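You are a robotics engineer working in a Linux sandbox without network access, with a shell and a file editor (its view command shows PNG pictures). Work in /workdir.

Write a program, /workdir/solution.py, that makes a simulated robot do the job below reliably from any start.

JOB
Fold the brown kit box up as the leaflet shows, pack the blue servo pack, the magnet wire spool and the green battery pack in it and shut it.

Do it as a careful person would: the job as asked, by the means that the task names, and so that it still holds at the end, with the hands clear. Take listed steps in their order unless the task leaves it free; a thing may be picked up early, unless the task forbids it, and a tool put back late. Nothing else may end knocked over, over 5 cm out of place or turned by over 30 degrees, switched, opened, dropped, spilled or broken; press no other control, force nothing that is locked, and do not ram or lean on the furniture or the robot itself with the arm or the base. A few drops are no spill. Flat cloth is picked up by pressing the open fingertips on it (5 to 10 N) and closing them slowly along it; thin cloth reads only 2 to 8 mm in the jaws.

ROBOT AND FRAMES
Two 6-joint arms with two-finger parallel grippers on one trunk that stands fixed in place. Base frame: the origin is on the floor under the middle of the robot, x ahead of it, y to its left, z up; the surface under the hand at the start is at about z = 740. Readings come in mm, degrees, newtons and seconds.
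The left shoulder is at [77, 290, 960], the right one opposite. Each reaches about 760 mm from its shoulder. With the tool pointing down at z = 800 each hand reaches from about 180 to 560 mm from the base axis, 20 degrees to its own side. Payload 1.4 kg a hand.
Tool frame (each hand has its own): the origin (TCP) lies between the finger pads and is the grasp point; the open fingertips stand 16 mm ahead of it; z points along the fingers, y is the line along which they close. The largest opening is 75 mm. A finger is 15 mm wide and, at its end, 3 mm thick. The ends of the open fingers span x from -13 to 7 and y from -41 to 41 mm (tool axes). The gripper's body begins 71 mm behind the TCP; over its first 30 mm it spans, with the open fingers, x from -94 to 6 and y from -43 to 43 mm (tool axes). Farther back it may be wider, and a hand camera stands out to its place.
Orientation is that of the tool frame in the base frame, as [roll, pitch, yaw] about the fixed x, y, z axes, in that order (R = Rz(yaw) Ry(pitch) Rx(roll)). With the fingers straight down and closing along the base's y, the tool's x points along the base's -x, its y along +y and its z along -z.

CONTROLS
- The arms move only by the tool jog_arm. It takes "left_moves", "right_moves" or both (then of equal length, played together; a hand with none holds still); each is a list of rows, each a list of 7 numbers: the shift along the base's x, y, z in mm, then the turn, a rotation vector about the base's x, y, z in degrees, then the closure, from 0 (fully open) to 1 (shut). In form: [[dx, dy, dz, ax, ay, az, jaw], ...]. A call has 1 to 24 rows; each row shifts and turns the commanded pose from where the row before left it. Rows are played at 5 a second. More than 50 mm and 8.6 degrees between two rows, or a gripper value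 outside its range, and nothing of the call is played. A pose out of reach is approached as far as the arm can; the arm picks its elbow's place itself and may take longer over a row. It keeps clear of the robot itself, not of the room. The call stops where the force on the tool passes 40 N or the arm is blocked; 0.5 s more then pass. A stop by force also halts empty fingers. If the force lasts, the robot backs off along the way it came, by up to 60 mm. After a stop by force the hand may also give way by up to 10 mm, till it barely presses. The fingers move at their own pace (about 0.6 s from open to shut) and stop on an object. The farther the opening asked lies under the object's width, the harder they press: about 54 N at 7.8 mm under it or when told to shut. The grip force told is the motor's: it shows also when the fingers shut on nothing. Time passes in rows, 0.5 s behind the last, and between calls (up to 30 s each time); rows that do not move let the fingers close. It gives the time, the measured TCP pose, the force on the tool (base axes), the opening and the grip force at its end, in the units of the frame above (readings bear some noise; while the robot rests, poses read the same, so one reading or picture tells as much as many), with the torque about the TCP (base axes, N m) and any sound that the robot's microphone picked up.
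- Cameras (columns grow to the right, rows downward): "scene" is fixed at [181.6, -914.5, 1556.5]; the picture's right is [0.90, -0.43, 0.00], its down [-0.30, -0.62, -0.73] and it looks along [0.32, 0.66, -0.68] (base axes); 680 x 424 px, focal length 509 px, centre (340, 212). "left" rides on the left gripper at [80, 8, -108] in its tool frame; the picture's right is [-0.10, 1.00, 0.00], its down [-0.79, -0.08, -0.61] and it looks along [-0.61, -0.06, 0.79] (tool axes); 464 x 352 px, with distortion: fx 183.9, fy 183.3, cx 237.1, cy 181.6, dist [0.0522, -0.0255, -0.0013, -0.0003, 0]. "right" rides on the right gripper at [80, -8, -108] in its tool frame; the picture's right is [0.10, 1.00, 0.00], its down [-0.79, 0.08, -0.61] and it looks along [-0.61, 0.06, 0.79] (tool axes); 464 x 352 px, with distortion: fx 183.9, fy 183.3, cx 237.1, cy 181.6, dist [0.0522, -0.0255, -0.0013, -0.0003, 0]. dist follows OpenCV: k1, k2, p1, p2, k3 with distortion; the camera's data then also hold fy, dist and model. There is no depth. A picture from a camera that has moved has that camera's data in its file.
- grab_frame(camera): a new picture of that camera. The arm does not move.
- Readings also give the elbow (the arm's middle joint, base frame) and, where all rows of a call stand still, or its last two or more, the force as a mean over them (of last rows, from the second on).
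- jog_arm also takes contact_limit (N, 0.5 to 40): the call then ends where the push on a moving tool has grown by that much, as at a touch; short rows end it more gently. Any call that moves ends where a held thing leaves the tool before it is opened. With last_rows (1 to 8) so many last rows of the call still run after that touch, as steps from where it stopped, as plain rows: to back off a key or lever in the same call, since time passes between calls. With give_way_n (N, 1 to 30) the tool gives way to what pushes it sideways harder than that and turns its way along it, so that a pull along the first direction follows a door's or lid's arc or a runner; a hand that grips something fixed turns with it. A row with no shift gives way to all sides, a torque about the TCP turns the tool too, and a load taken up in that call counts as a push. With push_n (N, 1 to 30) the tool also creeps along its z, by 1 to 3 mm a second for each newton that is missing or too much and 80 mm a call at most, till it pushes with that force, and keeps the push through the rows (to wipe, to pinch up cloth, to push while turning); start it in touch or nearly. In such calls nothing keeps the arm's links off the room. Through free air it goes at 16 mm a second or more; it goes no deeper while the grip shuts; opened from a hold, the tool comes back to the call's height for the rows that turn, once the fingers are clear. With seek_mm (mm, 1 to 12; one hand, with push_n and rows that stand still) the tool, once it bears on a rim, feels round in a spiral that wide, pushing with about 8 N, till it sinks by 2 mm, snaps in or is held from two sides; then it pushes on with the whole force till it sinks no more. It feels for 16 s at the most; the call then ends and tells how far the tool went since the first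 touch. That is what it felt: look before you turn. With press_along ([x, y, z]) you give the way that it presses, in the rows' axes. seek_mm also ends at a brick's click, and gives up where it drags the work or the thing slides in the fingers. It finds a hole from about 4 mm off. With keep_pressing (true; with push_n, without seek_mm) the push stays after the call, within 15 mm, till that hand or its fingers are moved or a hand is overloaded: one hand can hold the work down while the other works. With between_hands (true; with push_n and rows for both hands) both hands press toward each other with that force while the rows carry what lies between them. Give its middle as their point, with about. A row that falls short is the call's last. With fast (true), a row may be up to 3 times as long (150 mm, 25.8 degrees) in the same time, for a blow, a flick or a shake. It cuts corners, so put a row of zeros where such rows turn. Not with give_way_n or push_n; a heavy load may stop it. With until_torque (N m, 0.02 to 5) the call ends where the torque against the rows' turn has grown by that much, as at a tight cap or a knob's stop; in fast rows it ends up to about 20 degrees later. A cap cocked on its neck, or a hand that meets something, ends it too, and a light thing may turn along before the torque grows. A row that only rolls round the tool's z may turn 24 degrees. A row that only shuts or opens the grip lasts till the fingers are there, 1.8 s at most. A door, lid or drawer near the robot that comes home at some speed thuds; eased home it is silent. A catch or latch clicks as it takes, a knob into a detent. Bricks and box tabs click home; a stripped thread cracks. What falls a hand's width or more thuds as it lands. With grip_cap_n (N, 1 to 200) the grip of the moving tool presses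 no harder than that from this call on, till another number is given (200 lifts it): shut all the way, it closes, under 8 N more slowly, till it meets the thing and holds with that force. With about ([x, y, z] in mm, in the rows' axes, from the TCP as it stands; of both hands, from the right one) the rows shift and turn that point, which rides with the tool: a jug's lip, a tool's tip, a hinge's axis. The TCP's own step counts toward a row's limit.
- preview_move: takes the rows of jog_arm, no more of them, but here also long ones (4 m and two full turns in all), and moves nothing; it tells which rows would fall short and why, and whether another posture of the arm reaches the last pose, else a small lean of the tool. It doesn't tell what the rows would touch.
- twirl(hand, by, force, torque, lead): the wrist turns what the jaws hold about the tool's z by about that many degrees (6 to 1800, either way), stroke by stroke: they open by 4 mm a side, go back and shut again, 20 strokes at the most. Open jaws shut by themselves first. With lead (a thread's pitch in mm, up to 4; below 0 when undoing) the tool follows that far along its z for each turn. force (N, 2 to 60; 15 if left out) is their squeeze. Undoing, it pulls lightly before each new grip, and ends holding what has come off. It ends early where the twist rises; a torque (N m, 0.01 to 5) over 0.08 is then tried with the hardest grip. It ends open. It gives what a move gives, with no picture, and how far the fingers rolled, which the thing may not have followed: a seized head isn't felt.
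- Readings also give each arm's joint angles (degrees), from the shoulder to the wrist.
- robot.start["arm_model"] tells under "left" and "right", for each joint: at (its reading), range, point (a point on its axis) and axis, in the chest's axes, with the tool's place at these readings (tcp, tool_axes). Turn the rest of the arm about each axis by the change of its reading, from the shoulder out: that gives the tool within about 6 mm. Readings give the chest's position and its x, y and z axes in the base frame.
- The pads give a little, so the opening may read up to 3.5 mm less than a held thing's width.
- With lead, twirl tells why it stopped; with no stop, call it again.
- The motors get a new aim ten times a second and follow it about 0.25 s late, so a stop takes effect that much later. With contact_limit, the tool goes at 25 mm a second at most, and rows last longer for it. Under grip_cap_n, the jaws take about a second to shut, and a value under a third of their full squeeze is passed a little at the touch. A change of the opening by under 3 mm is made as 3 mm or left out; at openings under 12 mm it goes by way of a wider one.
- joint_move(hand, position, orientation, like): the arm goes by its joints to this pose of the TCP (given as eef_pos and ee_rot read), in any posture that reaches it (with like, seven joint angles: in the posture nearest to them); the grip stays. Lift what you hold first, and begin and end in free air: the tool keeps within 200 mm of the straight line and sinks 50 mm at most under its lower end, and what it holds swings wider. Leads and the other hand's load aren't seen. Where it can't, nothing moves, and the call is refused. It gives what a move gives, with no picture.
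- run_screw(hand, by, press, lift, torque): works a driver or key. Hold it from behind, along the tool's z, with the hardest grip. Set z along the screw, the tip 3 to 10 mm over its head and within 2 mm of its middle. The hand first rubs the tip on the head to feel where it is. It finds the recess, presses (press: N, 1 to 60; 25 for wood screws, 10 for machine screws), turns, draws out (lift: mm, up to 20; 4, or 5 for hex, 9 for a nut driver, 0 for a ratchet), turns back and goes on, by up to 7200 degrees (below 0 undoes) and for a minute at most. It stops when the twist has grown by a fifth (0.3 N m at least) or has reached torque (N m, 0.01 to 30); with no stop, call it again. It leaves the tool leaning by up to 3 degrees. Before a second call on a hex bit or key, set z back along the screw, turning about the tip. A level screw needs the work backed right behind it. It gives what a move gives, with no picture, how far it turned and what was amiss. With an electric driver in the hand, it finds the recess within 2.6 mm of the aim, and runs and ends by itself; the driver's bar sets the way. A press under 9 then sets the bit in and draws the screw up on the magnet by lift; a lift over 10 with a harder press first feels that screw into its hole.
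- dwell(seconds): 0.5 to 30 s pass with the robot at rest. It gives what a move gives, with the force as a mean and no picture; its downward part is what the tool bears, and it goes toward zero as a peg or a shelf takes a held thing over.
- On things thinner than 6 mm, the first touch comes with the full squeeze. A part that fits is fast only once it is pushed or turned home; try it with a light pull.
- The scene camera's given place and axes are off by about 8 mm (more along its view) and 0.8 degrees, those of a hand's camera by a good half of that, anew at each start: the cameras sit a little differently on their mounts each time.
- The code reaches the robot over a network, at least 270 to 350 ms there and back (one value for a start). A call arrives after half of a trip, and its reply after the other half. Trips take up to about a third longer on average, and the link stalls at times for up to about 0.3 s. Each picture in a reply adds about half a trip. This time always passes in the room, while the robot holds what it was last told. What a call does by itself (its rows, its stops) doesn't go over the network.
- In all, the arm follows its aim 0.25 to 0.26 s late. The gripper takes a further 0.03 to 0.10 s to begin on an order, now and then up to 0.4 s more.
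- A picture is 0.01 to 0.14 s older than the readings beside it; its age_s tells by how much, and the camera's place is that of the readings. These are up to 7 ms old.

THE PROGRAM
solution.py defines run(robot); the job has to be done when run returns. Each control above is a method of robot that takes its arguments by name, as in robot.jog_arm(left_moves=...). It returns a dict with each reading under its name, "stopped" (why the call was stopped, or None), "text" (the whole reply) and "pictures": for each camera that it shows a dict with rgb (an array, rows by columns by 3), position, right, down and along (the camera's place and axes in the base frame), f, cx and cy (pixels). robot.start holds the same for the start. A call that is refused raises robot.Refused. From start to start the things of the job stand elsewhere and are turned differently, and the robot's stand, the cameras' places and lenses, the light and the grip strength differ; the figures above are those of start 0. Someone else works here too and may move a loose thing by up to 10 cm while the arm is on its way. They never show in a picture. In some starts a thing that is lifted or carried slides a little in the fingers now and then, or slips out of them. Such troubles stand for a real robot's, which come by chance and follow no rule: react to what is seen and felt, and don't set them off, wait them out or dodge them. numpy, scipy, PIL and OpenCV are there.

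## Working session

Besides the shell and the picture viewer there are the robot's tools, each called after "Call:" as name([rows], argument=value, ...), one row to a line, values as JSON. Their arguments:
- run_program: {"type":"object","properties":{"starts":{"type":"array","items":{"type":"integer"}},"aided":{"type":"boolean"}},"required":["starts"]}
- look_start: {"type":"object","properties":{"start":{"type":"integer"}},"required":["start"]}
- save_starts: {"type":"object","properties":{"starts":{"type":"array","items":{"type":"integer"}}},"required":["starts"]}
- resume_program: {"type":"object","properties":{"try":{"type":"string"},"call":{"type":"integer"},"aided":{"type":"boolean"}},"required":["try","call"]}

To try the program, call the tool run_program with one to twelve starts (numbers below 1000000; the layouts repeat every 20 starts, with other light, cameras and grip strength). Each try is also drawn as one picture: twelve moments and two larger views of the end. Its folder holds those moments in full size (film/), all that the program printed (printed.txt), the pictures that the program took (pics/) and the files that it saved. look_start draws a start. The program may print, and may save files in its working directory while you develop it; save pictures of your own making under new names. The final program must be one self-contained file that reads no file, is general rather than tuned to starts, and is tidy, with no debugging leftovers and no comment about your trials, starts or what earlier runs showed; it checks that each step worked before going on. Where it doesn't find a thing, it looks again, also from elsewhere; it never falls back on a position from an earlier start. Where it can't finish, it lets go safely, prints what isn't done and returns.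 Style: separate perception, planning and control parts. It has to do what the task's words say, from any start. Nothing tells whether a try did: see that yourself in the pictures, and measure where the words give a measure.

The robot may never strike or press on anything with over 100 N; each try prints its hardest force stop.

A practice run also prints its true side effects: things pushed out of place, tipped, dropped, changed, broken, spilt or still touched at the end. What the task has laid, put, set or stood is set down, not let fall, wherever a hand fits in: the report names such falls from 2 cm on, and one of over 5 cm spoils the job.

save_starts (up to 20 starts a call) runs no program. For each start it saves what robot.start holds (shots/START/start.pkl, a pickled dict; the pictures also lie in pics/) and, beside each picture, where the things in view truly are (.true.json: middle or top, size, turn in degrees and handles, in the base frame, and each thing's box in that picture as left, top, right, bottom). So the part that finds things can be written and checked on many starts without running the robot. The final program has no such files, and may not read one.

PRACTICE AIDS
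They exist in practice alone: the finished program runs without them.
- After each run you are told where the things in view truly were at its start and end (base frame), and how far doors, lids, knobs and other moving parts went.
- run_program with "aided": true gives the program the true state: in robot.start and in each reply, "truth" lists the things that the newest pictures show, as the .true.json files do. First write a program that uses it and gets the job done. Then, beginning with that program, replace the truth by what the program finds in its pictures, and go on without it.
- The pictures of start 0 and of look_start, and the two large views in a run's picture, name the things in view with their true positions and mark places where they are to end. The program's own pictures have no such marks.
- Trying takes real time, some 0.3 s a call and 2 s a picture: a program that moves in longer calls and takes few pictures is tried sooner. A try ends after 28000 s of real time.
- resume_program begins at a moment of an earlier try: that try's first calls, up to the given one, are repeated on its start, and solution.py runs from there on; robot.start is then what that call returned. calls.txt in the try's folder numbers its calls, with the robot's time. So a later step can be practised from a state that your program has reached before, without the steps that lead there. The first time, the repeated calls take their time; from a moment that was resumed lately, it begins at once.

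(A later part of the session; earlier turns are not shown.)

View /workdir/runs/090_start123/film.png

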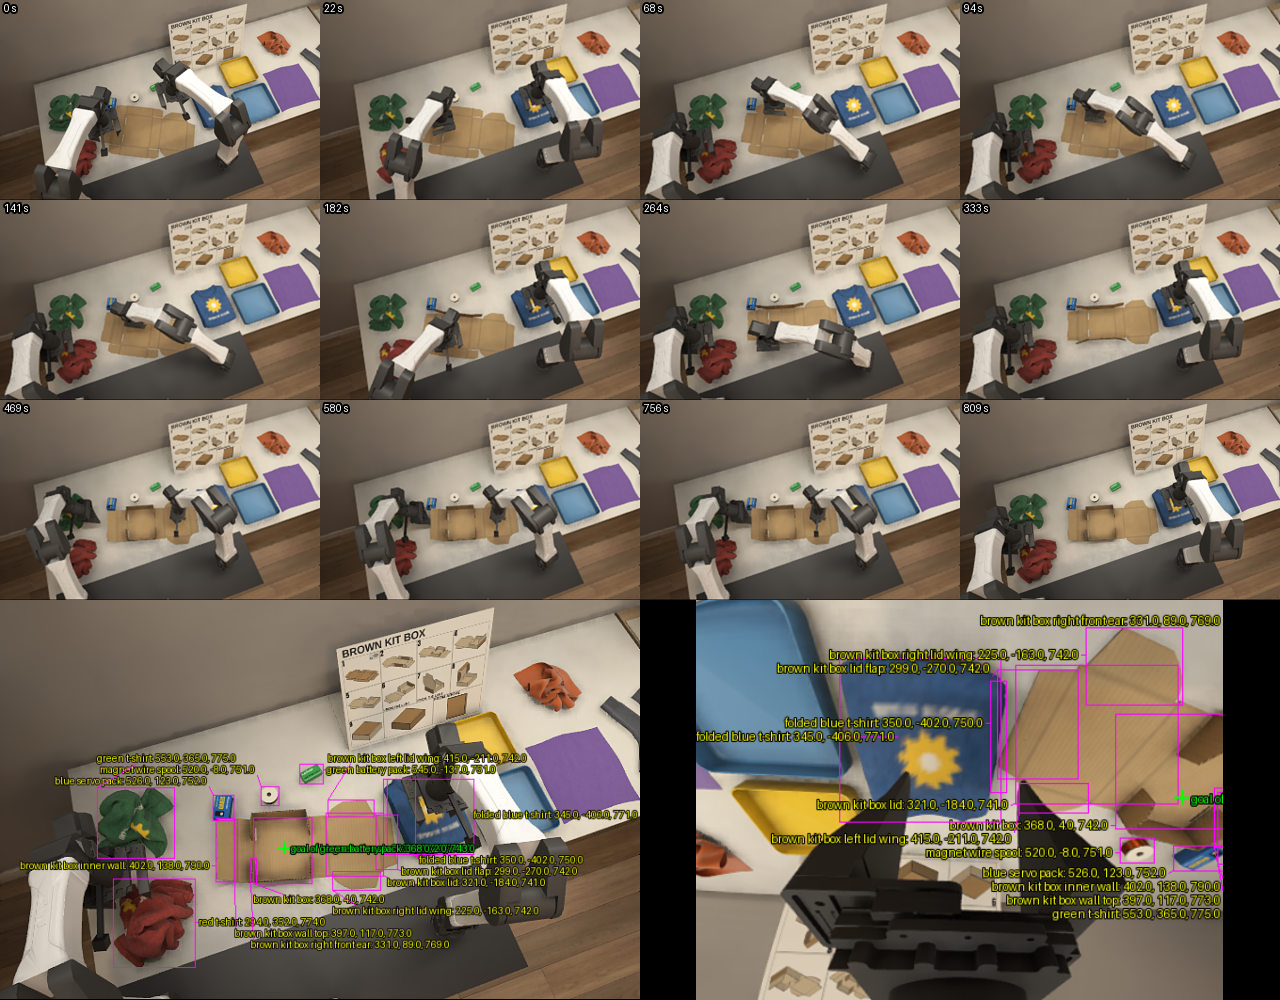

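View /workdir/runs/090_start138/film.png

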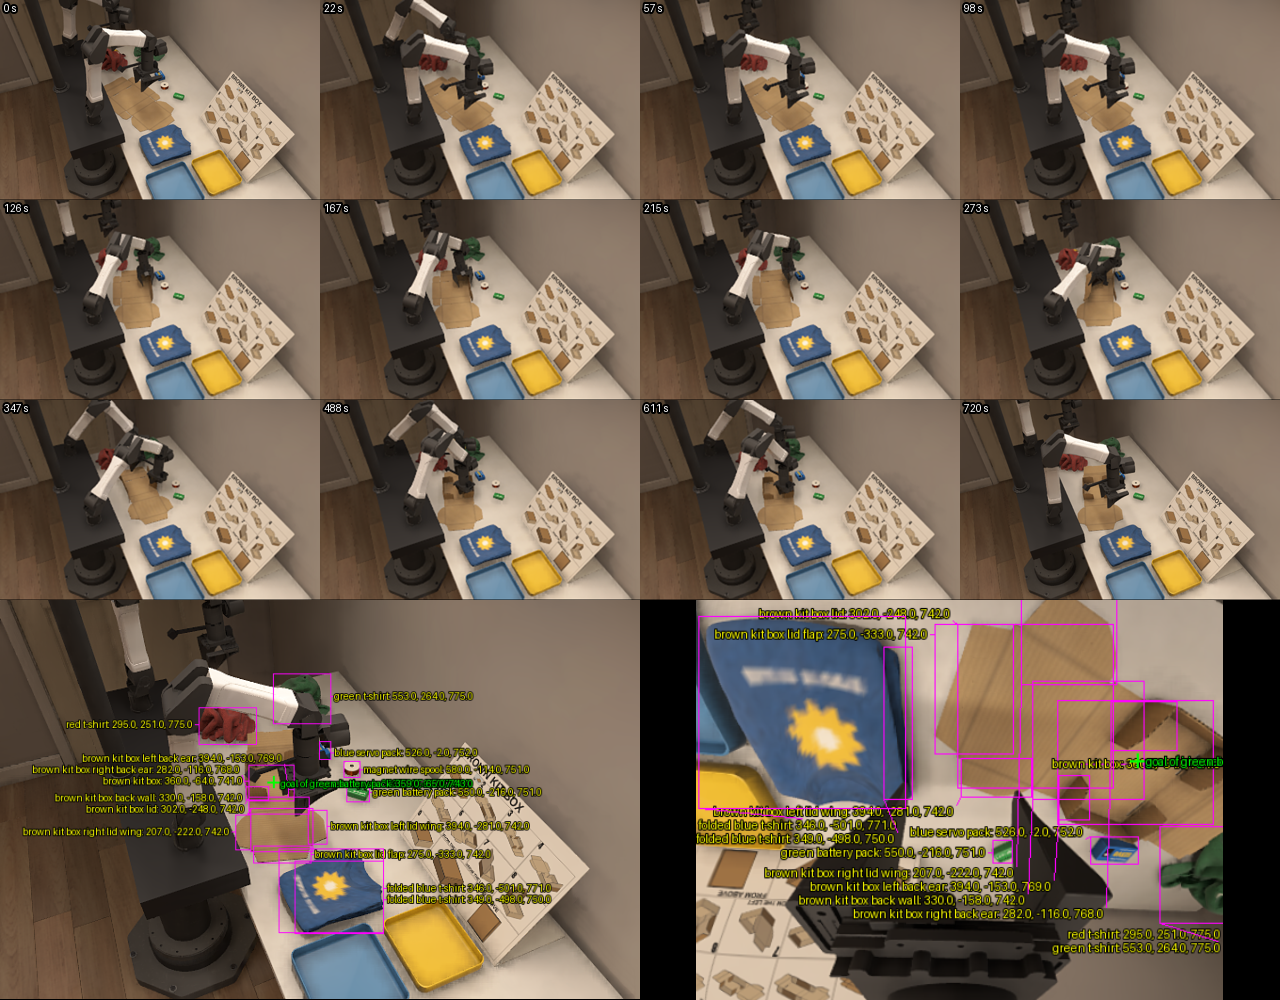

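```bash
cd /workdir && cat src/g_job.py
```

```text
# =====================================================================================================
# The job
# =====================================================================================================

SIDES = [Crease(name + " side", 84 * way * X, way * X, 49.5, 45, 164, 84, firm_grip=26) for name, way in (("far", 1), ("near", -1))]
WINGS = [Crease(name + " wing", vec(79.5 * way, -208, 0), way * X, 41.5, 18, 176, 84, steep=48) for name, way in (("far", 1), ("near", -1))]
FLAP = Crease("flap", vec(0, -262.7, 0), -Y, 40, 35, 94, 37, steep=90)
FRONT = Crease("front wall", vec(0, 71.2, 0), Y, 50, 25, 90, 85)
EARS = [Ear("far back ear", 1, -1), Ear("near back ear", -1, -1), Ear("far front ear", 1, 1), Ear("near front ear", -1, 1)]
FRONT_FOLDS = "front wall", "wall top", "inner wall"
ROLLING = Peeling(0, 0), Raising(15, 3), Hooking(46, 5), Tucking(22, 64)
LID_FOLDS = "back wall", "lid", "flap"
LIFTING, PUSHING, SHUTTING = Lifting(0, 0, 40), Pushing(12, 2, 58), Shutting(36, 4, 58)
EAR_HOLD, LID_HOLD = Hold((-180, 135), (40, 28), 16), LidHold((20,), (35, 16), 13)
FRONT_HOLD, TUCK_HOLD = Hold((-30,), (25, 12), 20), Hold((-180,), (40, 28), 16)

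# How the folds may come out, as angle and doubt.
ROLLED = {"front wall": (90, 0), "wall top": (86, 0), "inner wall": (93, 0), "far side": (89.5, 0), "near side": (89.5, 0),
          "far front ear": (90, 0), "near front ear": (90, 0)}
CURLED = {"front wall": (24, 14), "wall top": (5, 8), "inner wall": (58, 16)}
UNROLLED = {"front wall": (45, 18), "wall top": (35, 16), "inner wall": (60, 16), "far side": (85, 4), "near side": (85, 4),
            "far front ear": (88, 8), "near front ear": (88, 8)}
SHUT = {"back wall": (90, 1), "lid": (87, 5), "flap": (90, 0), "far wing": (90, 0), "near wing": (90, 0)}
LOWERED = {"back wall": (89, 2), "lid": (63, 8), "flap": (63, 8), "far wing": (93, 2), "near wing": (93, 2)}
DRAWN = {"back wall": (87, 3), "lid": (77, 6), "flap": (82, 10)}
TUCKED, STANDING = {"back wall": (87, 2), "lid": (86, 4), "flap": (93, 4)}, {"back wall": (88, 2), "lid": (78, 4), "flap": (76, 12)}
SPRUNG = {"back wall": (50, 12), "lid": (45, 12), "flap": (55, 18)}

SURVEY = [((400, 190, 140), -60, (-8, 8)), ((470, 90, 125), 10, (-22, 10)), ((350, 110, 130), -115, (5, -12))]
SEARCH = [((330, 170, 225), -15, (0, 0)), ((430, 90, 225), 0, (-15, 5)), ((350, 130, 225), -100, (0, 0)), ((330, 260, 215), 45, (0, 0))]


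class Job:
    def __init__(self, robot):
        self.watch = Watch(robot)
        self.rig = Rig(robot, self.watch.chains)
        self.hands = Hands(self.rig)
        self.resting, self.holding = set(), set()
        self.carried = None

    # ----- getting about -----

    def site(self, box=False, without=None):
        return Site(self.watch.chains, self.watch.frame, self.watch.slabs(box, without))

    def travel(self, arm, pose):
        self.resting.discard(arm)
        self.rig.travel(arm, pose, self.watch.slabs(without=self.carried and self.carried[0].part))

    def rest(self, *arms):
        for arm in arms:
            if arm in self.holding:
                self.holding.remove(arm)
                self.hands.withdraw(arm)
            if arm not in self.resting:
                position, axes = REST[arm.hand]
                self.travel(arm, Pose(position - TABLE_Z * Z, axes, ZERO, FULL_GAP).moved(BASE, arm.frame))
                self.resting.add(arm)

    def take(self, hand):
        """An arm to work with; the other one makes way unless it is holding the box."""
        arm, other = self.rig[hand], self.rig[other_hand(hand)]
        if other not in self.holding:
            self.rest(other)
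        arm.frame = self.watch.frame
        return arm

    # ----- looking -----

    def go_to_lookout(self, arm, place, yaw, tilt):
        """The place is given for the left hand."""
        side, arm.frame = vec(1, 1 if arm.hand == "left" else -1, 1), BASE
        self.travel(arm, Pose(place * side, tool_axes(side[1] * yaw, vec(*tilt, 0) * side), ZERO, FULL_GAP))

    def survey(self):
        watch, start = self.watch, self.rig.robot.start["pictures"]
        for attempt in range(3):
            self.rest(*self.rig.arms.values())
            scene, pictures = [Picture(start["scene"]), watch.grab("scene")], {}
            for hand in HANDS:
                arm = self.take(hand)
                pictures[hand] = [Picture(start[hand])] * (attempt == 0) + [watch.grab(hand)]
                for place, yaw, tilt in SURVEY:
                    self.go_to_lookout(arm, place + attempt * vec(-25, -20, 25), yaw, tilt)
                    pictures[hand].append(watch.grab(hand))
            found = watch.survey(scene, pictures)
            for arm in self.rig.arms.values():
                arm.take_up(arm.command)
            if found:
                return
        raise Failed("the blank was not found")

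    def glance(self, arm, panels=()):
        frame = self.watch.see_box(arm.hand)
        arm.frame = frame or arm.frame
        return frame is not None and self.watch.sure_of(panels)

    def inspect(self, arm, panels=()):
        """Look at the box and these folds from the places that promise to tell the most."""
        watch, numbers = self.watch, panel_numbers(*panels)
        spot = Shape(watch.angles).rim_points()[np.isin(RIMS.panel, numbers or [0])].mean(0)
        arm.frame, frame = watch.frame, watch.frame

        def doubt(pose):
            seen = watch.foresee(arm.hand, *pose.tool(frame))
            way = np.abs(arm.chain.joints(*pose.tool(frame)) - arm.q).max()
            return seen.doubts[numbers].sum() + seen.doubt_at(spot) + way / 60

        poses = viewpoints(self.site(box=True), arm.hand, spot, self.rig[other_hand(arm.hand)].balls)
        found = False
        for pose in sorted(poses, key=doubt)[:4]:
            self.travel(arm, pose.moved(frame, arm.frame))
            found |= self.glance(arm)
            if found and watch.sure_of(panels):
                break
        if not found:
            self.search_box(arm)

    def search_box(self, arm):
        """Look all over the table for the box, which may be folded otherwise than was thought."""
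        for doubt in (12, 24):
            self.watch.doubt_folds(doubt)
            for lookout in SEARCH:
                self.go_to_lookout(arm, *lookout)
                if self.glance(arm):
                    return
        raise Failed("the box was lost from view")

    def look(self, arm, panels=()):
        if not self.glance(arm, panels):
            self.inspect(arm, panels)

    def search(self, part):
        """Look all over the table for a part."""
        for hand in HANDS:
            arm = self.take(hand)
            for lookout in SEARCH:
                self.go_to_lookout(arm, *lookout)
                self.glance(arm)
                if self.watch.see_parts(hand, [part]):
                    return
        raise Failed("the %s was not found" % part.name)

    def approach(self, step, hover=None, panels=(), hands=None, avoid=(), box=False):
        """Plan a step and bring a hand above it; plan anew if the box turns out to lie elsewhere."""
        for holder in self.holding:
            hands, avoid = [other_hand(holder.hand)], holder.outlines
        for _ in range(4):
            planned = self.watch.frame
            stance = choose(self.site(box), step, hands, avoid)
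            if stance.room < LEAST_ROOM:
                raise Stopped("there is no room for the hand")
            arm, pose = self.take(stance.hand), hover(stance.values) if hover else step.poses(*stance.values)[0]
            self.travel(arm, pose)
            if not self.glance(arm, panels):
                self.inspect(arm, panels)
                self.travel(arm, pose)
                self.glance(arm)
            if planned.apart(self.watch.frame) < 25:
                return arm, stance.values
        raise Failed("the box doesn't stay in its place")

    # ----- placing and holding the box -----

    def make_room(self, steps, later=()):
        """Slide the box by one of its standing walls to where these steps can be done."""
        watch = self.watch
        walls = [c for c in (*SIDES, FRONT) if watch.angle(c.panel) > 30] or [FLAP] * int(watch.angle(FLAP.panel) > 30)
        for _ in range(4 if walls else 0):
            goal = choose_station(self.site(), Shape(watch.angles).rim_points()[RIMS.crease == 0][::3], steps, later)
            if goal is None:
                return
            self.rest(*self.holding)
            kinds = tuple((c, watch.angle(c.panel), facing) for c in walls for facing in (0, 180))
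            for share in (1, 0.5, 0.25):
                tow = Tow(kinds, watch.frame, watch.frame.toward(goal, share))
                if choose(self.site(), tow).room > 0:
                    break
            arm, values = self.approach(tow)
            if tow.start.apart(watch.frame) < 25:
                watch.disturb(values[0][0].panel, 6)
                watch.drift, watch.frame = 10, self.hands.tow(arm, tow, values)
                self.look(arm)

    def steady(self, hold, step, later=()):
        """See to it that one hand presses the box down, clear of where the other one has to work."""
        for holder in self.holding:
            free = choose(self.site(), step, [other_hand(holder.hand)], holder.outlines)
            if holder.force.any() and free.hand in step.hands and free.room > min(choose(self.site(), step).room - 4, FAIR_ROOM):
                return
        self.rest(*self.holding)
        plans = []
        for hand in step.hands:
            first, *others = [choose(self.site(), due, [hand]) for due in (step, *later) if hand in due.hands]
            others = [stance for stance in others if stance.room > FAIR_ROOM]
            balls = np.vstack([stance.balls for stance in (first, *others)])
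            room = min(first.room, choose(self.site(box=True), hold, [other_hand(hand)], balls).room)
            plans.append((min(room, 16) + 4 * len(others), other_hand(hand), balls))
        _, hand, balls = max(plans, key=lambda plan: plan[0])
        arm, values = self.approach(hold, hands=[hand], avoid=balls, box=True)
        self.holding.add(arm)
        self.hands.press_down(arm, hold.poses(*values)[1])

    # ----- folding -----

    def crease(self, c, later=()):
        """Pinch a flap up stroke by stroke; after a stroke in vain, another stance is preferred."""
        watch, arm, step = self.watch, None, c
        for _ in range(18):
            if watch.angle(c.panel) >= c.enough:
                return
            self.rest(*self.holding)
            self.make_room([step], later)
            keep = arm and choose(self.site(), step, [arm.hand]).room > FAIR_ROOM
            arm, values = self.approach(step, hands=[arm.hand] if keep else None)
            start = max(watch.angle(c.panel), 0)
            pinch = Pinch(c, start)
            watch.expect({c.panel: (max(pinch.rest - 10, start), 22)})
            for ear in EARS:
                if ear.wall == c.panel and pinch.bending:
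                    watch.expect({ear.panel: (min(watch.angle(ear.panel), -14), 15)})
            if c in WINGS:
                watch.disturb(FLAP.panel, 5)
            self.hands.pinch_up(arm, pinch, values)
            self.look(arm, [c.panel])
            if watch.angle(c.panel) < min(start + 3, c.enough - 10):
                step, arm = replace(step, misses=(*step.misses, (arm.hand, values[0]))), None
        if watch.angle(c.panel) < c.enough - 6:
            raise Failed("the %s is not folded" % c.panel)

    def fold_sides(self):
        """The handier side comes first, as the blank can then be slid by it.  If both are out of reach, the
        lid's flap is raised to serve for that."""
        rooms = {c.panel: choose(self.site(), c).room for c in (*SIDES, FLAP)}
        first, second = sorted(SIDES, key=lambda c: -rooms[c.panel])
        if rooms[first.panel] < min(rooms[FLAP.panel], 6):
            self.crease(FLAP)
        self.crease(first, [second])
        self.crease(second, EARS)

    def fold_ear(self, ear, later):
        watch, missed = self.watch, False
        for _ in range(6):
            if watch.angle(ear.panel) >= EAR_ENOUGH:
                return
            self.make_room([ear], later)
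            self.steady(EAR_HOLD, ear, later[:1])
            start = watch.angle(ear.panel)
            arm, values = self.approach(ear, lambda values: ear.astride(*values, start).raised(HOVER), [ear.panel, ear.wall])
            start, wall = watch.angle(ear.panel), watch.angle(ear.wall)
            if start < 0 and (missed or values[1] - start > 60):
                watch.expect({ear.panel: (0, 18), ear.wall: (wall, 5)})
                self.hands.straighten_ear(arm, ear, values, wall, start)
                missed = False
            else:
                watch.expect({ear.panel: (start - 8, 14), ear.wall: (wall - 4, 9)}, {ear.panel: (60, 18), ear.wall: (wall, 5)})
                missed = not self.hands.fold_ear(arm, ear, values, wall, start)
                if not missed:
                    watch.expect({ear.panel: (85, 6), ear.wall: (wall, 4)})
            self.look(arm, [ear.panel])
        if watch.angle(ear.panel) < EAR_ENOUGH - 10:
            raise Failed("the %s is not folded" % ear.panel)

    def fold_ears(self):
        for number, ear in enumerate(EARS):
            self.fold_ear(ear, EARS[number + 1:])

    def front_stroke(self):
        wall, top, inner = map(self.watch.angle, FRONT_FOLDS)
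        return front_stroke(max(wall, 0), top + inner)

    def work_front(self, arm, stroke, values):
        watch, hands = self.watch, self.hands
        unchanged = {name: (watch.angle(name), 5) for name in FRONT_FOLDS}
        if isinstance(stroke, Peeling):
            watch.expect({**unchanged, "front wall": (12, 9)})
            hands.peel_front(arm, stroke, values)
        elif isinstance(stroke, Raising):
            watch.expect({**unchanged, "front wall": (42, 14)})
            hands.raise_front(arm, stroke, values)
        elif isinstance(stroke, Hooking):
            watch.expect(unchanged, CURLED)
            if hands.hook_front(arm, stroke, values):
                watch.expect(CURLED)
        else:
            watch.expect(UNROLLED)
            if hands.tuck_front(arm, stroke, values):
                watch.expect(ROLLED)

    def roll_over(self):
        """The front wall springs back from upright unless the tabs hold it."""
        for attempt in range(17):
            if isinstance(self.front_stroke(), Tucking) and self.watch.angle("front wall") > 80:
                return self.watch.expect(ROLLED)
            if attempt == 16:
                raise Failed("the front wall's tabs are not in their slots")
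            self.make_room(ROLLING)
            planned = self.front_stroke()
            if isinstance(planned, Hooking):
                self.rest(*self.holding)
            elif isinstance(planned, Tucking):
                self.steady(TUCK_HOLD, planned)
            else:
                self.steady(FRONT_HOLD, planned, [ROLLING[1]])
            arm, values = self.approach(planned, panels=["front wall"])
            stroke = self.front_stroke()
            if type(stroke) is type(planned) and stroke.wall < 80:
                self.work_front(arm, stroke, values)
                self.look(arm, ["front wall"])

    def fold_lid(self):
        self.crease(FLAP, WINGS)
        first, second = sorted(WINGS, key=lambda c: -choose(self.site(), c).room)
        self.crease(first, [second])
        self.crease(second, [LIFTING, PUSHING])

    def lid_stroke(self, kind=Lid):
        return kind(*map(self.watch.angle, LID_FOLDS))

    def raise_back_wall(self):
        watch = self.watch
        for _ in range(6):
            start = self.lid_stroke().start
            if start > 32:
                return self.make_room([SHUTTING])
            kind, steps = (Lifting, [LIFTING, PUSHING]) if start < 8 else (Pushing, [PUSHING])
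            self.make_room(steps, [SHUTTING])
            self.steady(LID_HOLD, steps[0], steps[1:])
            arm, values = self.approach(self.lid_stroke(kind), panels=LID_FOLDS[:2])
            stroke = self.lid_stroke(kind)
            if kind is Lifting:
                watch.expect({"back wall": (14, 8), "lid": (1, 2), "flap": (56, 8)})
                self.hands.lift_lid(arm, stroke, values)
            else:
                watch.expect({"back wall": (34, 10), "lid": (4, 3), "flap": (stroke.flap, 4)})
                self.hands.raise_lid(arm, stroke, values)
            self.look(arm, LID_FOLDS[:2])
        raise Failed("the back wall is not raised")

    # ----- packing and shutting -----

    def look_inside(self, arm, part):
        """Find a part in the box; if it doesn't show as lying flat, also from right above.  Gives its frame as the arm
        has to take it."""
        watch, arm.frame = self.watch, self.watch.frame
        self.glance(arm)
        place, fit = watch.find_packed(arm.hand, part)
        poses = viewpoints(self.site(box=True), arm.hand, place.origin, self.rig[other_hand(arm.hand)].balls, [(-35, 110)])
        for pose in sorted(poses, key=lambda pose: norm(turn_of(pose.axes @ arm.attitude.T)))[:3:2]:
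            if fit < PART_FOUND:
                self.travel(arm, pose)
                self.glance(arm)
                place, fit = max((place, fit), watch.find_packed(arm.hand, part), key=lambda find: find[1])
        watch.note_part(part, watch.frame.carrying(place) if fit > PART_GLIMPSED else None)
        if fit < PART_FOUND:
            watch.askew.add(part)
        return arm.frame.carrying(place) if fit > PART_GLIMPSED else None

    def pack(self, part):
        watch = self.watch
        self.rest(*self.holding)
        for attempt in range(8):
            lost = watch.place_of(part) is None
            if lost:
                self.search(part)
            if watch.seated(part):
                return
            source, inside = watch.place_of(part), part in watch.packed
            carry, stance = plan_carry(self.site(True, part), part, source, watch.frame.carrying(part.berth))
            if inside and (attempt > 3 or stance.room < 0):
                return
            if stance.room < LEAST_ROOM:
                watch.note_part(part, None)
                continue
            arm, taking = self.take(stance.hand), carry.taking(*stance.values)
            arm.frame = source
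            self.travel(arm, taking.backed(45).raised(HOVER))
            seen = self.look_inside(arm, part) if inside else watch.see_parts(arm.hand, {part, *watch.places}).get(part, lost and source)
            if not seen:
                watch.note_part(part, None)
            elif source.apart(part.like(seen, source)) < 30:
                arm.frame = part.like(seen, source)
                self.carried = carry, arm.frame, taking
                grip = self.hands.pick_up(arm, part, taking, part.span(stance.values[0][0]))
                if grip:
                    self.deliver(arm, carry, stance.values, grip)
                self.carried = None
        raise Failed("the %s is not in the box" % part.name)

    def deliver(self, arm, carry, values, grip):
        """Set the part down by where it is seen to sit in the jaws; into the box, by where that is seen from above it."""
        watch, part, setting, arrival = self.watch, carry.part, carry.setting(*values), carry.arrival(*values)
        source, berth, arm.frame = arm.frame, watch.frame.relative(carry.target), carry.target
        in_box = norm(berth.origin) < 70
        self.travel(arm, setting.raised(HOVER))
        for _ in range(3 if in_box else 0):
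            aimed = arm.frame
            self.look(arm)
            arm.frame = arm.frame.carrying(berth)
            if arm.frame.apart(aimed) < 15:
                break
            self.travel(arm, setting.raised(HOVER))
        foot = setting.place + setting.axes @ (watch.see_load(arm.hand, part, source, grip) - setting.point)
        setting.place = setting.place + (arrival.origin - foot) * vec(1, 1, 0)
        self.hands.set_down(arm, setting, in_box)
        watch.note_part(part, arm.frame.carrying(arrival))
        if part in watch.packed:
            self.look_inside(arm, part)
        else:
            watch.see_parts(arm.hand, [part])

    def lid_seen(self, arm, *cases):
        self.watch.expect(*cases)
        self.glance(arm)
        return self.lid_stroke(Shutting)

    def lead_flap(self, arm, stroke, values):
        """Draw the flap in until its edge is seen over the front wall, and squeeze it until it is seen inside."""
        self.lid_seen(arm, LOWERED)
        overlap = stroke.overlap
        for _ in range(5):
            if not self.hands.draw_flap(arm, stroke, values, overlap):
                continue
            seen, way = self.lid_seen(arm, DRAWN), 0
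            while seen.landing < seen.outside and way < 20:
                way += np.clip(seen.landing - seen.inside, 5, 13)
                self.hands.tuck_flap(arm, stroke, values, overlap, way)
                seen = self.lid_seen(arm, TUCKED, STANDING)
                if seen.start > 168 and seen.flap > 82:
                    return self.hands.press_lid(arm, stroke, values)
            overlap = min(overlap + 4, stroke.overlap + 10)

    def shut(self):
        watch = self.watch
        for _ in range(3):
            self.make_room([SHUTTING])
            stroke = self.lid_stroke(Shutting)
            arm, values = self.approach(stroke, stroke.overlook)
            overlooked = arm.frame
            self.travel(arm, stroke.poses(*values)[0])
            self.look(arm, LID_FOLDS[:2])
            if overlooked.apart(arm.frame) < 25:
                arm.frame, stroke = overlooked, self.lid_stroke(Shutting)
                self.travel(arm, stroke.poses(*values)[0])
                try:
                    self.hands.lower_lid(arm, stroke, values)
                    self.lead_flap(arm, stroke, values)
                finally:
                    watch.expect(SPRUNG, SHUT)
                self.hands.leave_lid(arm, stroke, values)
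                self.look(arm, ["lid"])
                if self.lid_stroke().start > 172:
                    return
        raise Failed("the lid doesn't stay shut")

    # ----- the whole -----

    def let_go(self):
        """Put back what is carried, and take the hands off the work.  Gives the arms that were at it."""
        busy = sorted(set(self.rig.arms.values()) - self.resting, key=lambda arm: (arm in self.holding, arm.hand))
        self.holding.clear()
        for arm in busy:
            if len(arm.load):
                carry, arm.frame, taking = self.carried
                if arm.width > min(carry.part.size) - 6:
                    self.travel(arm, taking.raised(HOVER))
                    self.hands.set_down(arm, taking)
                arm.load, self.carried = NOTHING, None
                self.watch.note_part(carry.part, None)
                self.watch.see_parts(arm.hand, [carry.part])
            self.hands.let_go(arm)
        return busy

    def persist(self, step, *arguments):
        """Do a step; after a stop, let go, look at the box afresh and go on from how it is."""
        for attempt in range(4):
            try:
                if attempt:
                    busy = self.let_go()
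                    if busy and self.watch.clutter:
                        self.watch.drift = 20
                        self.inspect(busy[0], self.watch.loose_panels())
                return step(*arguments)
            except Stopped as stop:
                trouble = stop
        raise Failed(trouble)

    def steps(self):
        return [("finding the things", self.survey), ("raising the sides", self.fold_sides), ("folding in the ears", self.fold_ears),
                ("rolling the front wall over", self.roll_over), ("folding the lid's flap and wings", self.fold_lid),
                ("raising the back wall", self.raise_back_wall), *[("packing the " + part.name, self.pack, part) for part in PARTS],
                ("shutting the lid", self.shut)]


def run(robot):
    job = Job(robot)
    steps = job.steps()
    try:
        while steps:
            job.persist(*steps[0][1:])
            steps.pop(0)
    except Failed as trouble:
        print("Not done: %s.  Cause: %s." % (", ".join(step[0] for step in steps), trouble))
    try:
        if steps:
            job.let_go()
        job.rest(*job.rig.arms.values())
    except Stopped as stop:
        print("The hands are not back at rest: %s." % stop)
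```

```bash
cd /workdir && ls runs/090_start123/pics | sed -n '70,130p' | tr '\n' ' '; echo; cat runs/090_start123/pics/$(ls runs/090_start123/pics | grep json | tail -3 | head -1) | head -c 900; echo; ls runs/090_start138/pics | grep png | tr '\n' ' '; echo; sed -n 150,273p runs/090_start138/calls.txt | cut -c1-60 | paste - - - - - | cut -c1-220; cat dev/tail_full.py; cat dev/hook.py
```

```text
131_right.png 137_right.json 137_right.png 139_right.json 139_right.png 147_right.json 147_right.png 149_right.json 149_right.png 156_right.json 156_right.png 158_right.json 158_right.png 165_right.json 165_right.png 169_left.json 169_left.png 172_right.json 172_right.png 178_right.json 178_right.png 180_right.json 180_right.png 186_right.json 186_right.png 190_right.json 190_right.png 194_left.json 194_left.png 199_left.json 199_left.png 201_left.json 201_left.png 207_left.json 207_left.png 209_left.json 209_left.png 215_left.json 215_left.png 217_left.json 217_left.png 220_left.json 220_left.png 223_left.json 223_left.png 235_left.json 235_left.png 237_left.json 237_left.png 250_left.json 250_left.png 252_left.json 252_left.png 265_left.json 265_left.png 267_left.json 267_left.png 279_left.json 279_left.png 282_left.json 282_left.png 
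{"position": [350.7, 279.8, 904.6], "right": [0.3383, 0.6804, -0.6502], "down": [0.8015, 0.1537, 0.5779], "along": [0.493, -0.7166, -0.4934], "f": 183.9, "cx": 237.1, "cy": 181.6, "fy": 183.3, "dist": [0.0522, -0.0255, -0.0013, -0.0003, 0], "model": "radial", "age_s": 0.047}
000_left.png 000_right.png 000_scene.png 006_scene.png 007_left.png 009_left.png 012_left.png 016_left.png 019_right.png 021_right.png 024_right.png 028_right.png 032_left.png 039_left.png 041_left.png 044_left.png 051_left.png 056_right.png 061_right.png 064_right.png 073_right.png 075_right.png 084_right.png 086_right.png 095_right.png 097_right.png 103_right.png 106_right.png 108_right.png 113_right.png 115_right.png 121_right.png 124_right.png 128_right.png 134_right.png 136_right.png 144_right.png 146_right.png 154_right.png 158_left.png 162_left.png 165_left.png 168_right.png 174_right.png 176_right.png 182_right.png 186_right.png 190_left.png 195_left.png 197_left.png 203_left.png 209_right.png 213_right.png 217_right.png 220_left.png 223_left.png 225_left.png 229_left.png 231_left.png 234_left.png 236_left.png 240_left.png 242_left.png 245_left.png 247_left.png 251_left.png 253_left.png 256_left.png 258_left.png 262_left.png 264_left.png 267_left.png 269_left.png 273_left.png 275_left.png 278_left.png 280_left.png 283_left.png 286_left.png 289_left.png 291_left.png 294_left.png 296_left.png 300_left.png 302_left.png 314_left.png 
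150 378.1 s jog_arm	151 382.0 s jog_arm	152 382.4 s grab_frame	153 384.6 s jog_arm	154 389.2 s jog_arm
155 389.5 s grab_frame	156 392.9 s jog_arm	157 398.6 s jog_arm	158 401.9 s jog_arm	159 404.1 s jog_arm
160 404.4 s grab_frame	161 409.1 s jog_arm	162 409.4 s grab_frame	163 412.8 s jog_arm	164 418.4 s jog_arm
165 421.6 s jog_arm	166 423.9 s jog_arm	167 424.2 s grab_frame	168 430.9 s jog_arm	169 433.4 s jog_arm
170 437.6 s jog_arm	171 441.5 s jog_arm	172 441.9 s grab_frame	173 444.9 s jog_arm	174 447.6 s jog_arm
175 450.8 s jog_arm	176 451.3 s grab_frame	177 458.9 s jog_arm	178 461.7 s jog_arm	179 462.0 s grab_frame
180 464.5 s jog_arm	181 468.1 s jog_arm	182 468.4 s grab_frame	183 473.6 s jog_arm	184 479.1 s jog_arm
185 479.4 s grab_frame	186 482.4 s jog_arm	187 482.7 s grab_frame	188 488.0 s jog_arm	189 493.5 s jog_arm
190 493.8 s grab_frame	191 496.8 s jog_arm	192 497.1 s grab_frame	193 502.5 s jog_arm	194 508.0 s jog_arm
195 508.3 s grab_frame	196 511.4 s jog_arm	197 511.8 s grab_frame	198 517.2 s jog_arm	199 522.7 s jog_arm
200 523.0 s grab_frame	201 526.0 s jog_arm	202 526.4 s grab_frame	203 531.8 s jog_arm	204 537.3 s jog_arm
205 537.6 s grab_frame	206 540.7 s jog_arm	207 541.0 s grab_frame	208 546.4 s jog_arm	209 551.9 s jog_arm
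210 552.2 s grab_frame	211 555.3 s jog_arm	212 555.7 s grab_frame	213 561.0 s jog_arm	214 566.5 s jog_arm
215 566.9 s grab_frame	216 570.0 s jog_arm	217 570.4 s grab_frame	218 575.8 s jog_arm	219 581.2 s jog_arm
220 581.6 s grab_frame	221 584.7 s jog_arm	222 585.1 s grab_frame	223 590.4 s jog_arm	224 595.9 s jog_arm
225 596.2 s grab_frame	226 599.4 s jog_arm	227 599.8 s grab_frame	228 605.2 s jog_arm	229 610.6 s jog_arm
230 611.0 s grab_frame	231 614.3 s jog_arm	232 614.6 s grab_frame	233 620.0 s jog_arm	234 625.5 s jog_arm
235 625.9 s grab_frame	236 629.0 s jog_arm	237 629.3 s grab_frame	238 634.8 s jog_arm	239 640.2 s jog_arm
240 640.5 s grab_frame	241 643.5 s jog_arm	242 643.9 s grab_frame	243 649.2 s jog_arm	244 654.7 s jog_arm
245 655.0 s grab_frame	246 658.2 s jog_arm	247 658.5 s grab_frame	248 663.9 s jog_arm	249 669.4 s jog_arm
250 669.7 s grab_frame	251 672.8 s jog_arm	252 673.1 s grab_frame	253 678.5 s jog_arm	254 684.0 s jog_arm
255 684.3 s grab_frame	256 688.3 s jog_arm	257 688.6 s grab_frame	258 691.4 s jog_arm	259 692.6 s jog_arm
260 693.9 s jog_arm	261 695.3 s jog_arm	262 696.5 s jog_arm	263 697.8 s jog_arm	264 699.0 s jog_arm
265 700.2 s jog_arm	266 701.5 s jog_arm	267 702.7 s jog_arm	268 705.2 s jog_arm	269 705.5 s grab_frame
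270 709.1 s jog_arm	271 712.2 s jog_arm	272 715.3 s jog_arm	273 719.5 s jog_arm	
TIME_UP=1900
WATCHED=['lid','flap','back wall']
patch_(Job,'lid_seen',lambda r,c,t,j,arm,*a:P('  landing %.0f'%r.landing))
def run(robot):
    wrapped(steps_from)(robot)
def felt_(a): return a.frame.axes.T @ vec(*a.rig.reading[a.hand + "_contact_force"])
"""development wrapper: builds the program from src/, logs, and compares with the truth"""
import sys,glob,pickle,time,traceback
exec(''.join(open(f).read() for f in sorted(glob.glob('/workdir/src/*.py'))))
np.set_printoptions(precision=1,suppress=True,linewidth=220)
def tname(n):
    n=n.replace('brown kit box','').strip()
    return {'':'floor','lid flap':'flap'}.get(n,n.replace('left','far').replace('right','near').replace('lid wing','wing'))
SHORT=dict(zip(PANEL_NAMES,'floor fw wt iw bw lid flap fs ffe fbe fwg ns nfe nbe nwg'.split()))
TIME_UP=1400
class TimeUp(BaseException): pass
class Spy:
    def __init__(s,robot):
        s.robot=robot; s.start=robot.start; s.Refused=robot.Refused; s.T={}; s.log=[]; s.n=0; s.time=0; s.take('start',{},robot.start)
    def take(s,k,kw,r):
        s.seen={tname(t['name']):t for t in r.get('truth',[])}; s.T.update(s.seen); s.log.append((k,kw,r)); s.time=r.get('time_s',s.time)
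        ex=[(a,v) for a,v in r.items() if not any(a.endswith(x) for x in ['_pos','_rot','_force','_torque','_width',' angles','_elbow','position','axes',' force']) and a not in ('text','truth','pictures','time_s','arm_model') and v is not None and 'joints allow' not in a and 'so far' not in a and 'left the tool' not in str(v)]
        if ex and k in('jog_arm','joint_move','dwell') and not r.get('stopped'): P('NOTE',str(ex)[:130])
        return r
    def __getattr__(s,k):
        def f(**kw):
            if s.time>TIME_UP: raise TimeUp()
            s.n+=1; return s.take(k,kw,getattr(s.robot,k)(**kw))
        return f
    def frame(s):
        b=s.T.get('floor'); return b and Frame(vec(*b['centre'][:2],740),wrap(b['yaw']+180))
SPY=JOB=None; VERBOSE=set(); STACK=[]; BASEN=0
def P(*a): print('%d/%.0f'%(SPY.n+BASEN,SPY.time) if SPY else '',*a)
def F(f): return '(%.0f,%.0f,%.0f)'%(*f.origin[:2],f.yaw)
def truth(names=None): return ' '.join('%s=%.0f'%(SHORT[n],t['now']) for n,t in SPY.seen.items() if 'now' in t and abs(t['now'])>1.5 and (names is None or n in names))
def tpart(p,inbox):
    t=SPY.T.get(p.name)
    if not t: return ''
    f=Frame(vec(*t['centre']),t.get('yaw',0)); return F(SPY.frame().relative(f) if inbox else f)+('' if t['centre'][2]<758 else 'z%.0f'%t['centre'][2])
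def patch_(cls,name,after=None,before=None):
    f=getattr(cls,name) if cls else globals()[name]
    def g(*a,**k):
        ctx=before(*a,**k) if before else None; STACK.append(name); t=time.process_time()
        try: r=f(*a,**k)
        finally: STACK.pop()
        if after: after(r,ctx,time.process_time()-t,*a,**k)
        return r
    setattr(cls,name,g) if cls else globals().__setitem__(name,g)
def _see(r,d0,t,w,hand):
    s=LAST[0]; tf=SPY.frame(); tr=lambda n:SPY.seen.get(n,{}).get('now')
    folds=' '.join('%s %.0f%s(%.0f)'%(SHORT[n],w.angles[k],'' if tr(n) is None else '/%.0f'%tr(n),w.doubts[k]) for k,n in enumerate(PANEL_NAMES) if d0[k]>KNOWN or (tr(n) is not None and abs(tr(n)-w.angles[k])>7))
    P(' see',hand[0],'m%.2f/%.0f'%(s.match,s.support),'NONE' if r is None else F(w.frame)+' z%+.0f'%(r.origin[2]-740),'T'+F(tf) if tf else '',folds)
LAST=[None]
patch_(BoxFit,'solve',lambda r,*a,**k:LAST.__setitem__(0,r if LAST[0] is None or r.match>=LAST[0].match else LAST[0]))
patch_(Watch,'see_box',_see,lambda w,h:(LAST.__setitem__(0,None),w.doubts.copy())[1])
patch_(Watch,'survey',lambda r,c,t,w,*a:P('survey',r,F(w.frame),'T'+F(SPY.frame()) if SPY.frame() else '',[(p.name[:4],F(f)) for p,f in w.places.items()],[c.offsets for c in w.chains.values()],'%.0fs'%t))
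patch_(Watch,'see_parts',lambda r,c,t,w,h,ps:P(' parts',h[0],' '.join('%s %s T%s'%(p.name[:4],(F(w.packed[p])+'in' if p in w.packed else F(r[p])) if p in r else '-',tpart(p,p in w.packed)) for p in ps)))
patch_(Watch,'find_packed',lambda r,c,t,w,h,p:P(' inside',p.name[:4],F(r[0]),'fit %.2f'%r[1],'T'+tpart(p,True)))
patch_(Watch,'see_load',lambda r,c,t,*a:P(' load',r.round(0)))
patch_(None,'choose_station',lambda r,c,t,site,o,steps,later=():r and P('station',F(site.frame),'->',F(r),'%.0f>%.0f'%tuple(rate_stations(site,steps,vec(*[(*f.origin[:2],f.yaw) for f in (site.frame,r)]))),'%.0fs'%t))
CH=[None]
patch_(None,'choose',lambda r,*a,**k:CH.__setitem__(0,r)); patch_(None,'plan_carry',lambda r,*a,**k:CH.__setitem__(0,r[1]))
patch_(Job,'let_go',None,lambda j:P('LETGO'))
def _stroke(name):
    def before(h,arm,*a):
        st=CH[0]; P(name.upper(),getattr(getattr(a[0],'crease',a[0]),'panel',getattr(a[0],'name','')) if a else '',arm.hand[0],' '.join('%.0f'%v if np.ndim(v)==0 and not isinstance(v,tuple) else str([getattr(u,'panel',np.round(u) if isinstance(u,float) else u) for u in v]).replace('np.float64','') for v in st.values) if st else '','room %.0f'%st.room if st else '',*['%.0f'%x for x in a[2:] if isinstance(x,(float,bool,np.bool_,int))])
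    patch_(Hands,name,None,before)
for n in vars(Hands).copy():
    if n not in('withdraw','push_lid','let_go','plant','follow','descend') and n[0]!='_': _stroke(n)
def _play(r,arms,t,rig,*a,**k):
    if VERBOSE&set(STACK) and 'travel' not in STACK:
        for x in arms: P('    %s g%s e%s F%s w%.0f/%.0f'%(x.hand[0],x.goal.round(0),(x.tip-x.goal).round(0),felt_(x).round(0),x.width,x.gap),truth(WATCHED))
WATCHED=None
patch_(Rig,'play',_play,lambda rig,*a,**k:[x for x in rig.arms.values() if x.rows]); patch_(Rig,'travel')
def snapshot(tag):
    w,rig=JOB.watch,JOB.rig; rb=w.robot; w.robot=rig.robot=None
    import copy
    st=dict(n=SPY.n+BASEN,T=SPY.T,cams={h:(c.chain.offsets,c.mount.place,c.mount.axes,c.stated.place,c.stated.axes) for h,c in w.cameras.items()},pal={h:vars(p) for h,p in w.palettes.items()},
        frame=vars(w.frame),drift=w.drift,angles=w.angles.copy(),doubts=w.doubts.copy(),clutter=w.clutter[0].distance<0,places={p.name:vars(f) for p,f in w.places.items()},packed={p.name:vars(f) for p,f in w.packed.items()},
        arms={h:dict(lag_up=a.lag_up,lag_down=a.lag_down,command=a.command,gap=a.gap,rest=a in JOB.resting) for h,a in rig.arms.items()},reading={k:v for k,v in rig.reading.items() if k!='pictures'},
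        latest={h:{k:v for k,v in vars(p).items() if k!='eye'} for h,p in w.latest.items()})
    w.robot=rig.robot=rb; pickle.dump(st,open('snap_%s.pkl'%tag,'wb')); P('== snapshot',tag)
def restore(robot,path):
    global BASEN
    st=pickle.load(open(path,'rb')); BASEN=st['n']; SPY.T={**st['T'],**SPY.T}
    HandCamera.__init__=lambda s,hand,start:(setattr(s,'hand',hand),setattr(s,'chain',Chain(hand,st['cams'][hand][0])),setattr(s,'mount',Eye(*st['cams'][hand][1:3])),setattr(s,'stated',Eye(*st['cams'][hand][3:])))[0]
    robot.start={**st['reading'],**robot.start}; job=Job(robot); w=job.watch
    w.palettes={h:Palette(**p) for h,p in st['pal'].items()}; w.frame=Frame(**st['frame']); w.drift,w.angles,w.doubts=st['drift'],st['angles'],st['doubts']; w.clutter=[Slab(st['clutter'],CLUTTER_HEIGHT)]
    w.places={p:Frame(**st['places'][p.name]) for p in PARTS if p.name in st['places']}
    w.packed={p:Frame(**st['packed'][p.name]) for p in PARTS if p.name in st.get('packed',{})}
    for h,d in st['latest'].items(): w.latest[h]=p=Picture.__new__(Picture); vars(p).update(d)
    for h,d in st['arms'].items():
        a=job.rig[h]; a.take_up(d['command']); a.lag_up,a.lag_down,a.gap=d['lag_up'],d['lag_down'],d['gap']; a.frame=w.frame
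        if d['rest']: job.resting.add(a)
    return job
def steps_from(job,first=0,last=99):
    for k,st in list(enumerate(job.steps()))[first:last]:
        try: job.persist(*st[1:]); job.rest(*job.holding)
        except Failed as e:
            P('FAILED',st[0],e); job.let_go()
            if k<3: raise
        snapshot(str(k))
    job.rest(*job.rig.arms.values()); SPY.grab_frame(camera='scene')
_Stopped=Stopped.__init__
def _st(s,*a): _Stopped(s,*a); P('STOP',str(a)[:110])
Stopped.__init__=_st
def wrapped(f,snap=None):
    def run(robot):
        global SPY,JOB
        sys.stdout=open('out.txt','w',buffering=1); SPY=Spy(robot)
        try: JOB=restore(SPY,snap(robot) if callable(snap) else snap) if snap else Job(SPY); f(JOB)
        except (Stopped,Failed,TimeUp) as e: P('ABORT',repr(e)[:300])
        except Exception: P('CRASH',traceback.format_exc()[-1500:])
        finally:
            P('end',truth(),'cpu %.0f'%time.process_time()); pickle.dump(SPY.log,open('log.pkl','wb'))
    return run
patch_(Hands,'squeeze_front',lambda r,n,t,h,arm,*a:P('  squeezed',r,'n%d w%.1f'%(SPY.n-n,arm.width),arm.tip.round(0)),lambda *a:SPY.n)
patch_(Hands,'tuck_front',lambda r,*a:P('  clicked',r))
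patch_(Hands,'plant',lambda r,n,t,h,arm,p,v:P('  plant want %.0f aim %.0f got %.0f n%d F%s'%(p.inside,*r,SPY.n-n,felt_(arm).round(0))),lambda *a:SPY.n)

def find_snap(pattern):
    def f(robot):
        c=[(abs(pickle.load(open(p,'rb'))['reading']['time_s']-robot.start.get('time_s',0))+norm(vec(*pickle.load(open(p,'rb'))['reading']['left_eef_pos'])-robot.start.get('left_eef_pos',0))/50,p) for p in glob.glob('/workdir/runs/'+pattern)]
        d,p=min(c); print('snap',p,d,list(robot.start)); open('base.txt','w').write(str(pickle.load(open(p,'rb'))['n'])); open('snapfrom.txt','w').write(p); return p
    return f

NT={}
def lim(n,k):
    def f(*a):
        NT[n]=NT.get(n,0)+1
        if NT[n]>k: raise Failed('enough')
    patch_(Hands,n,None,f)
```

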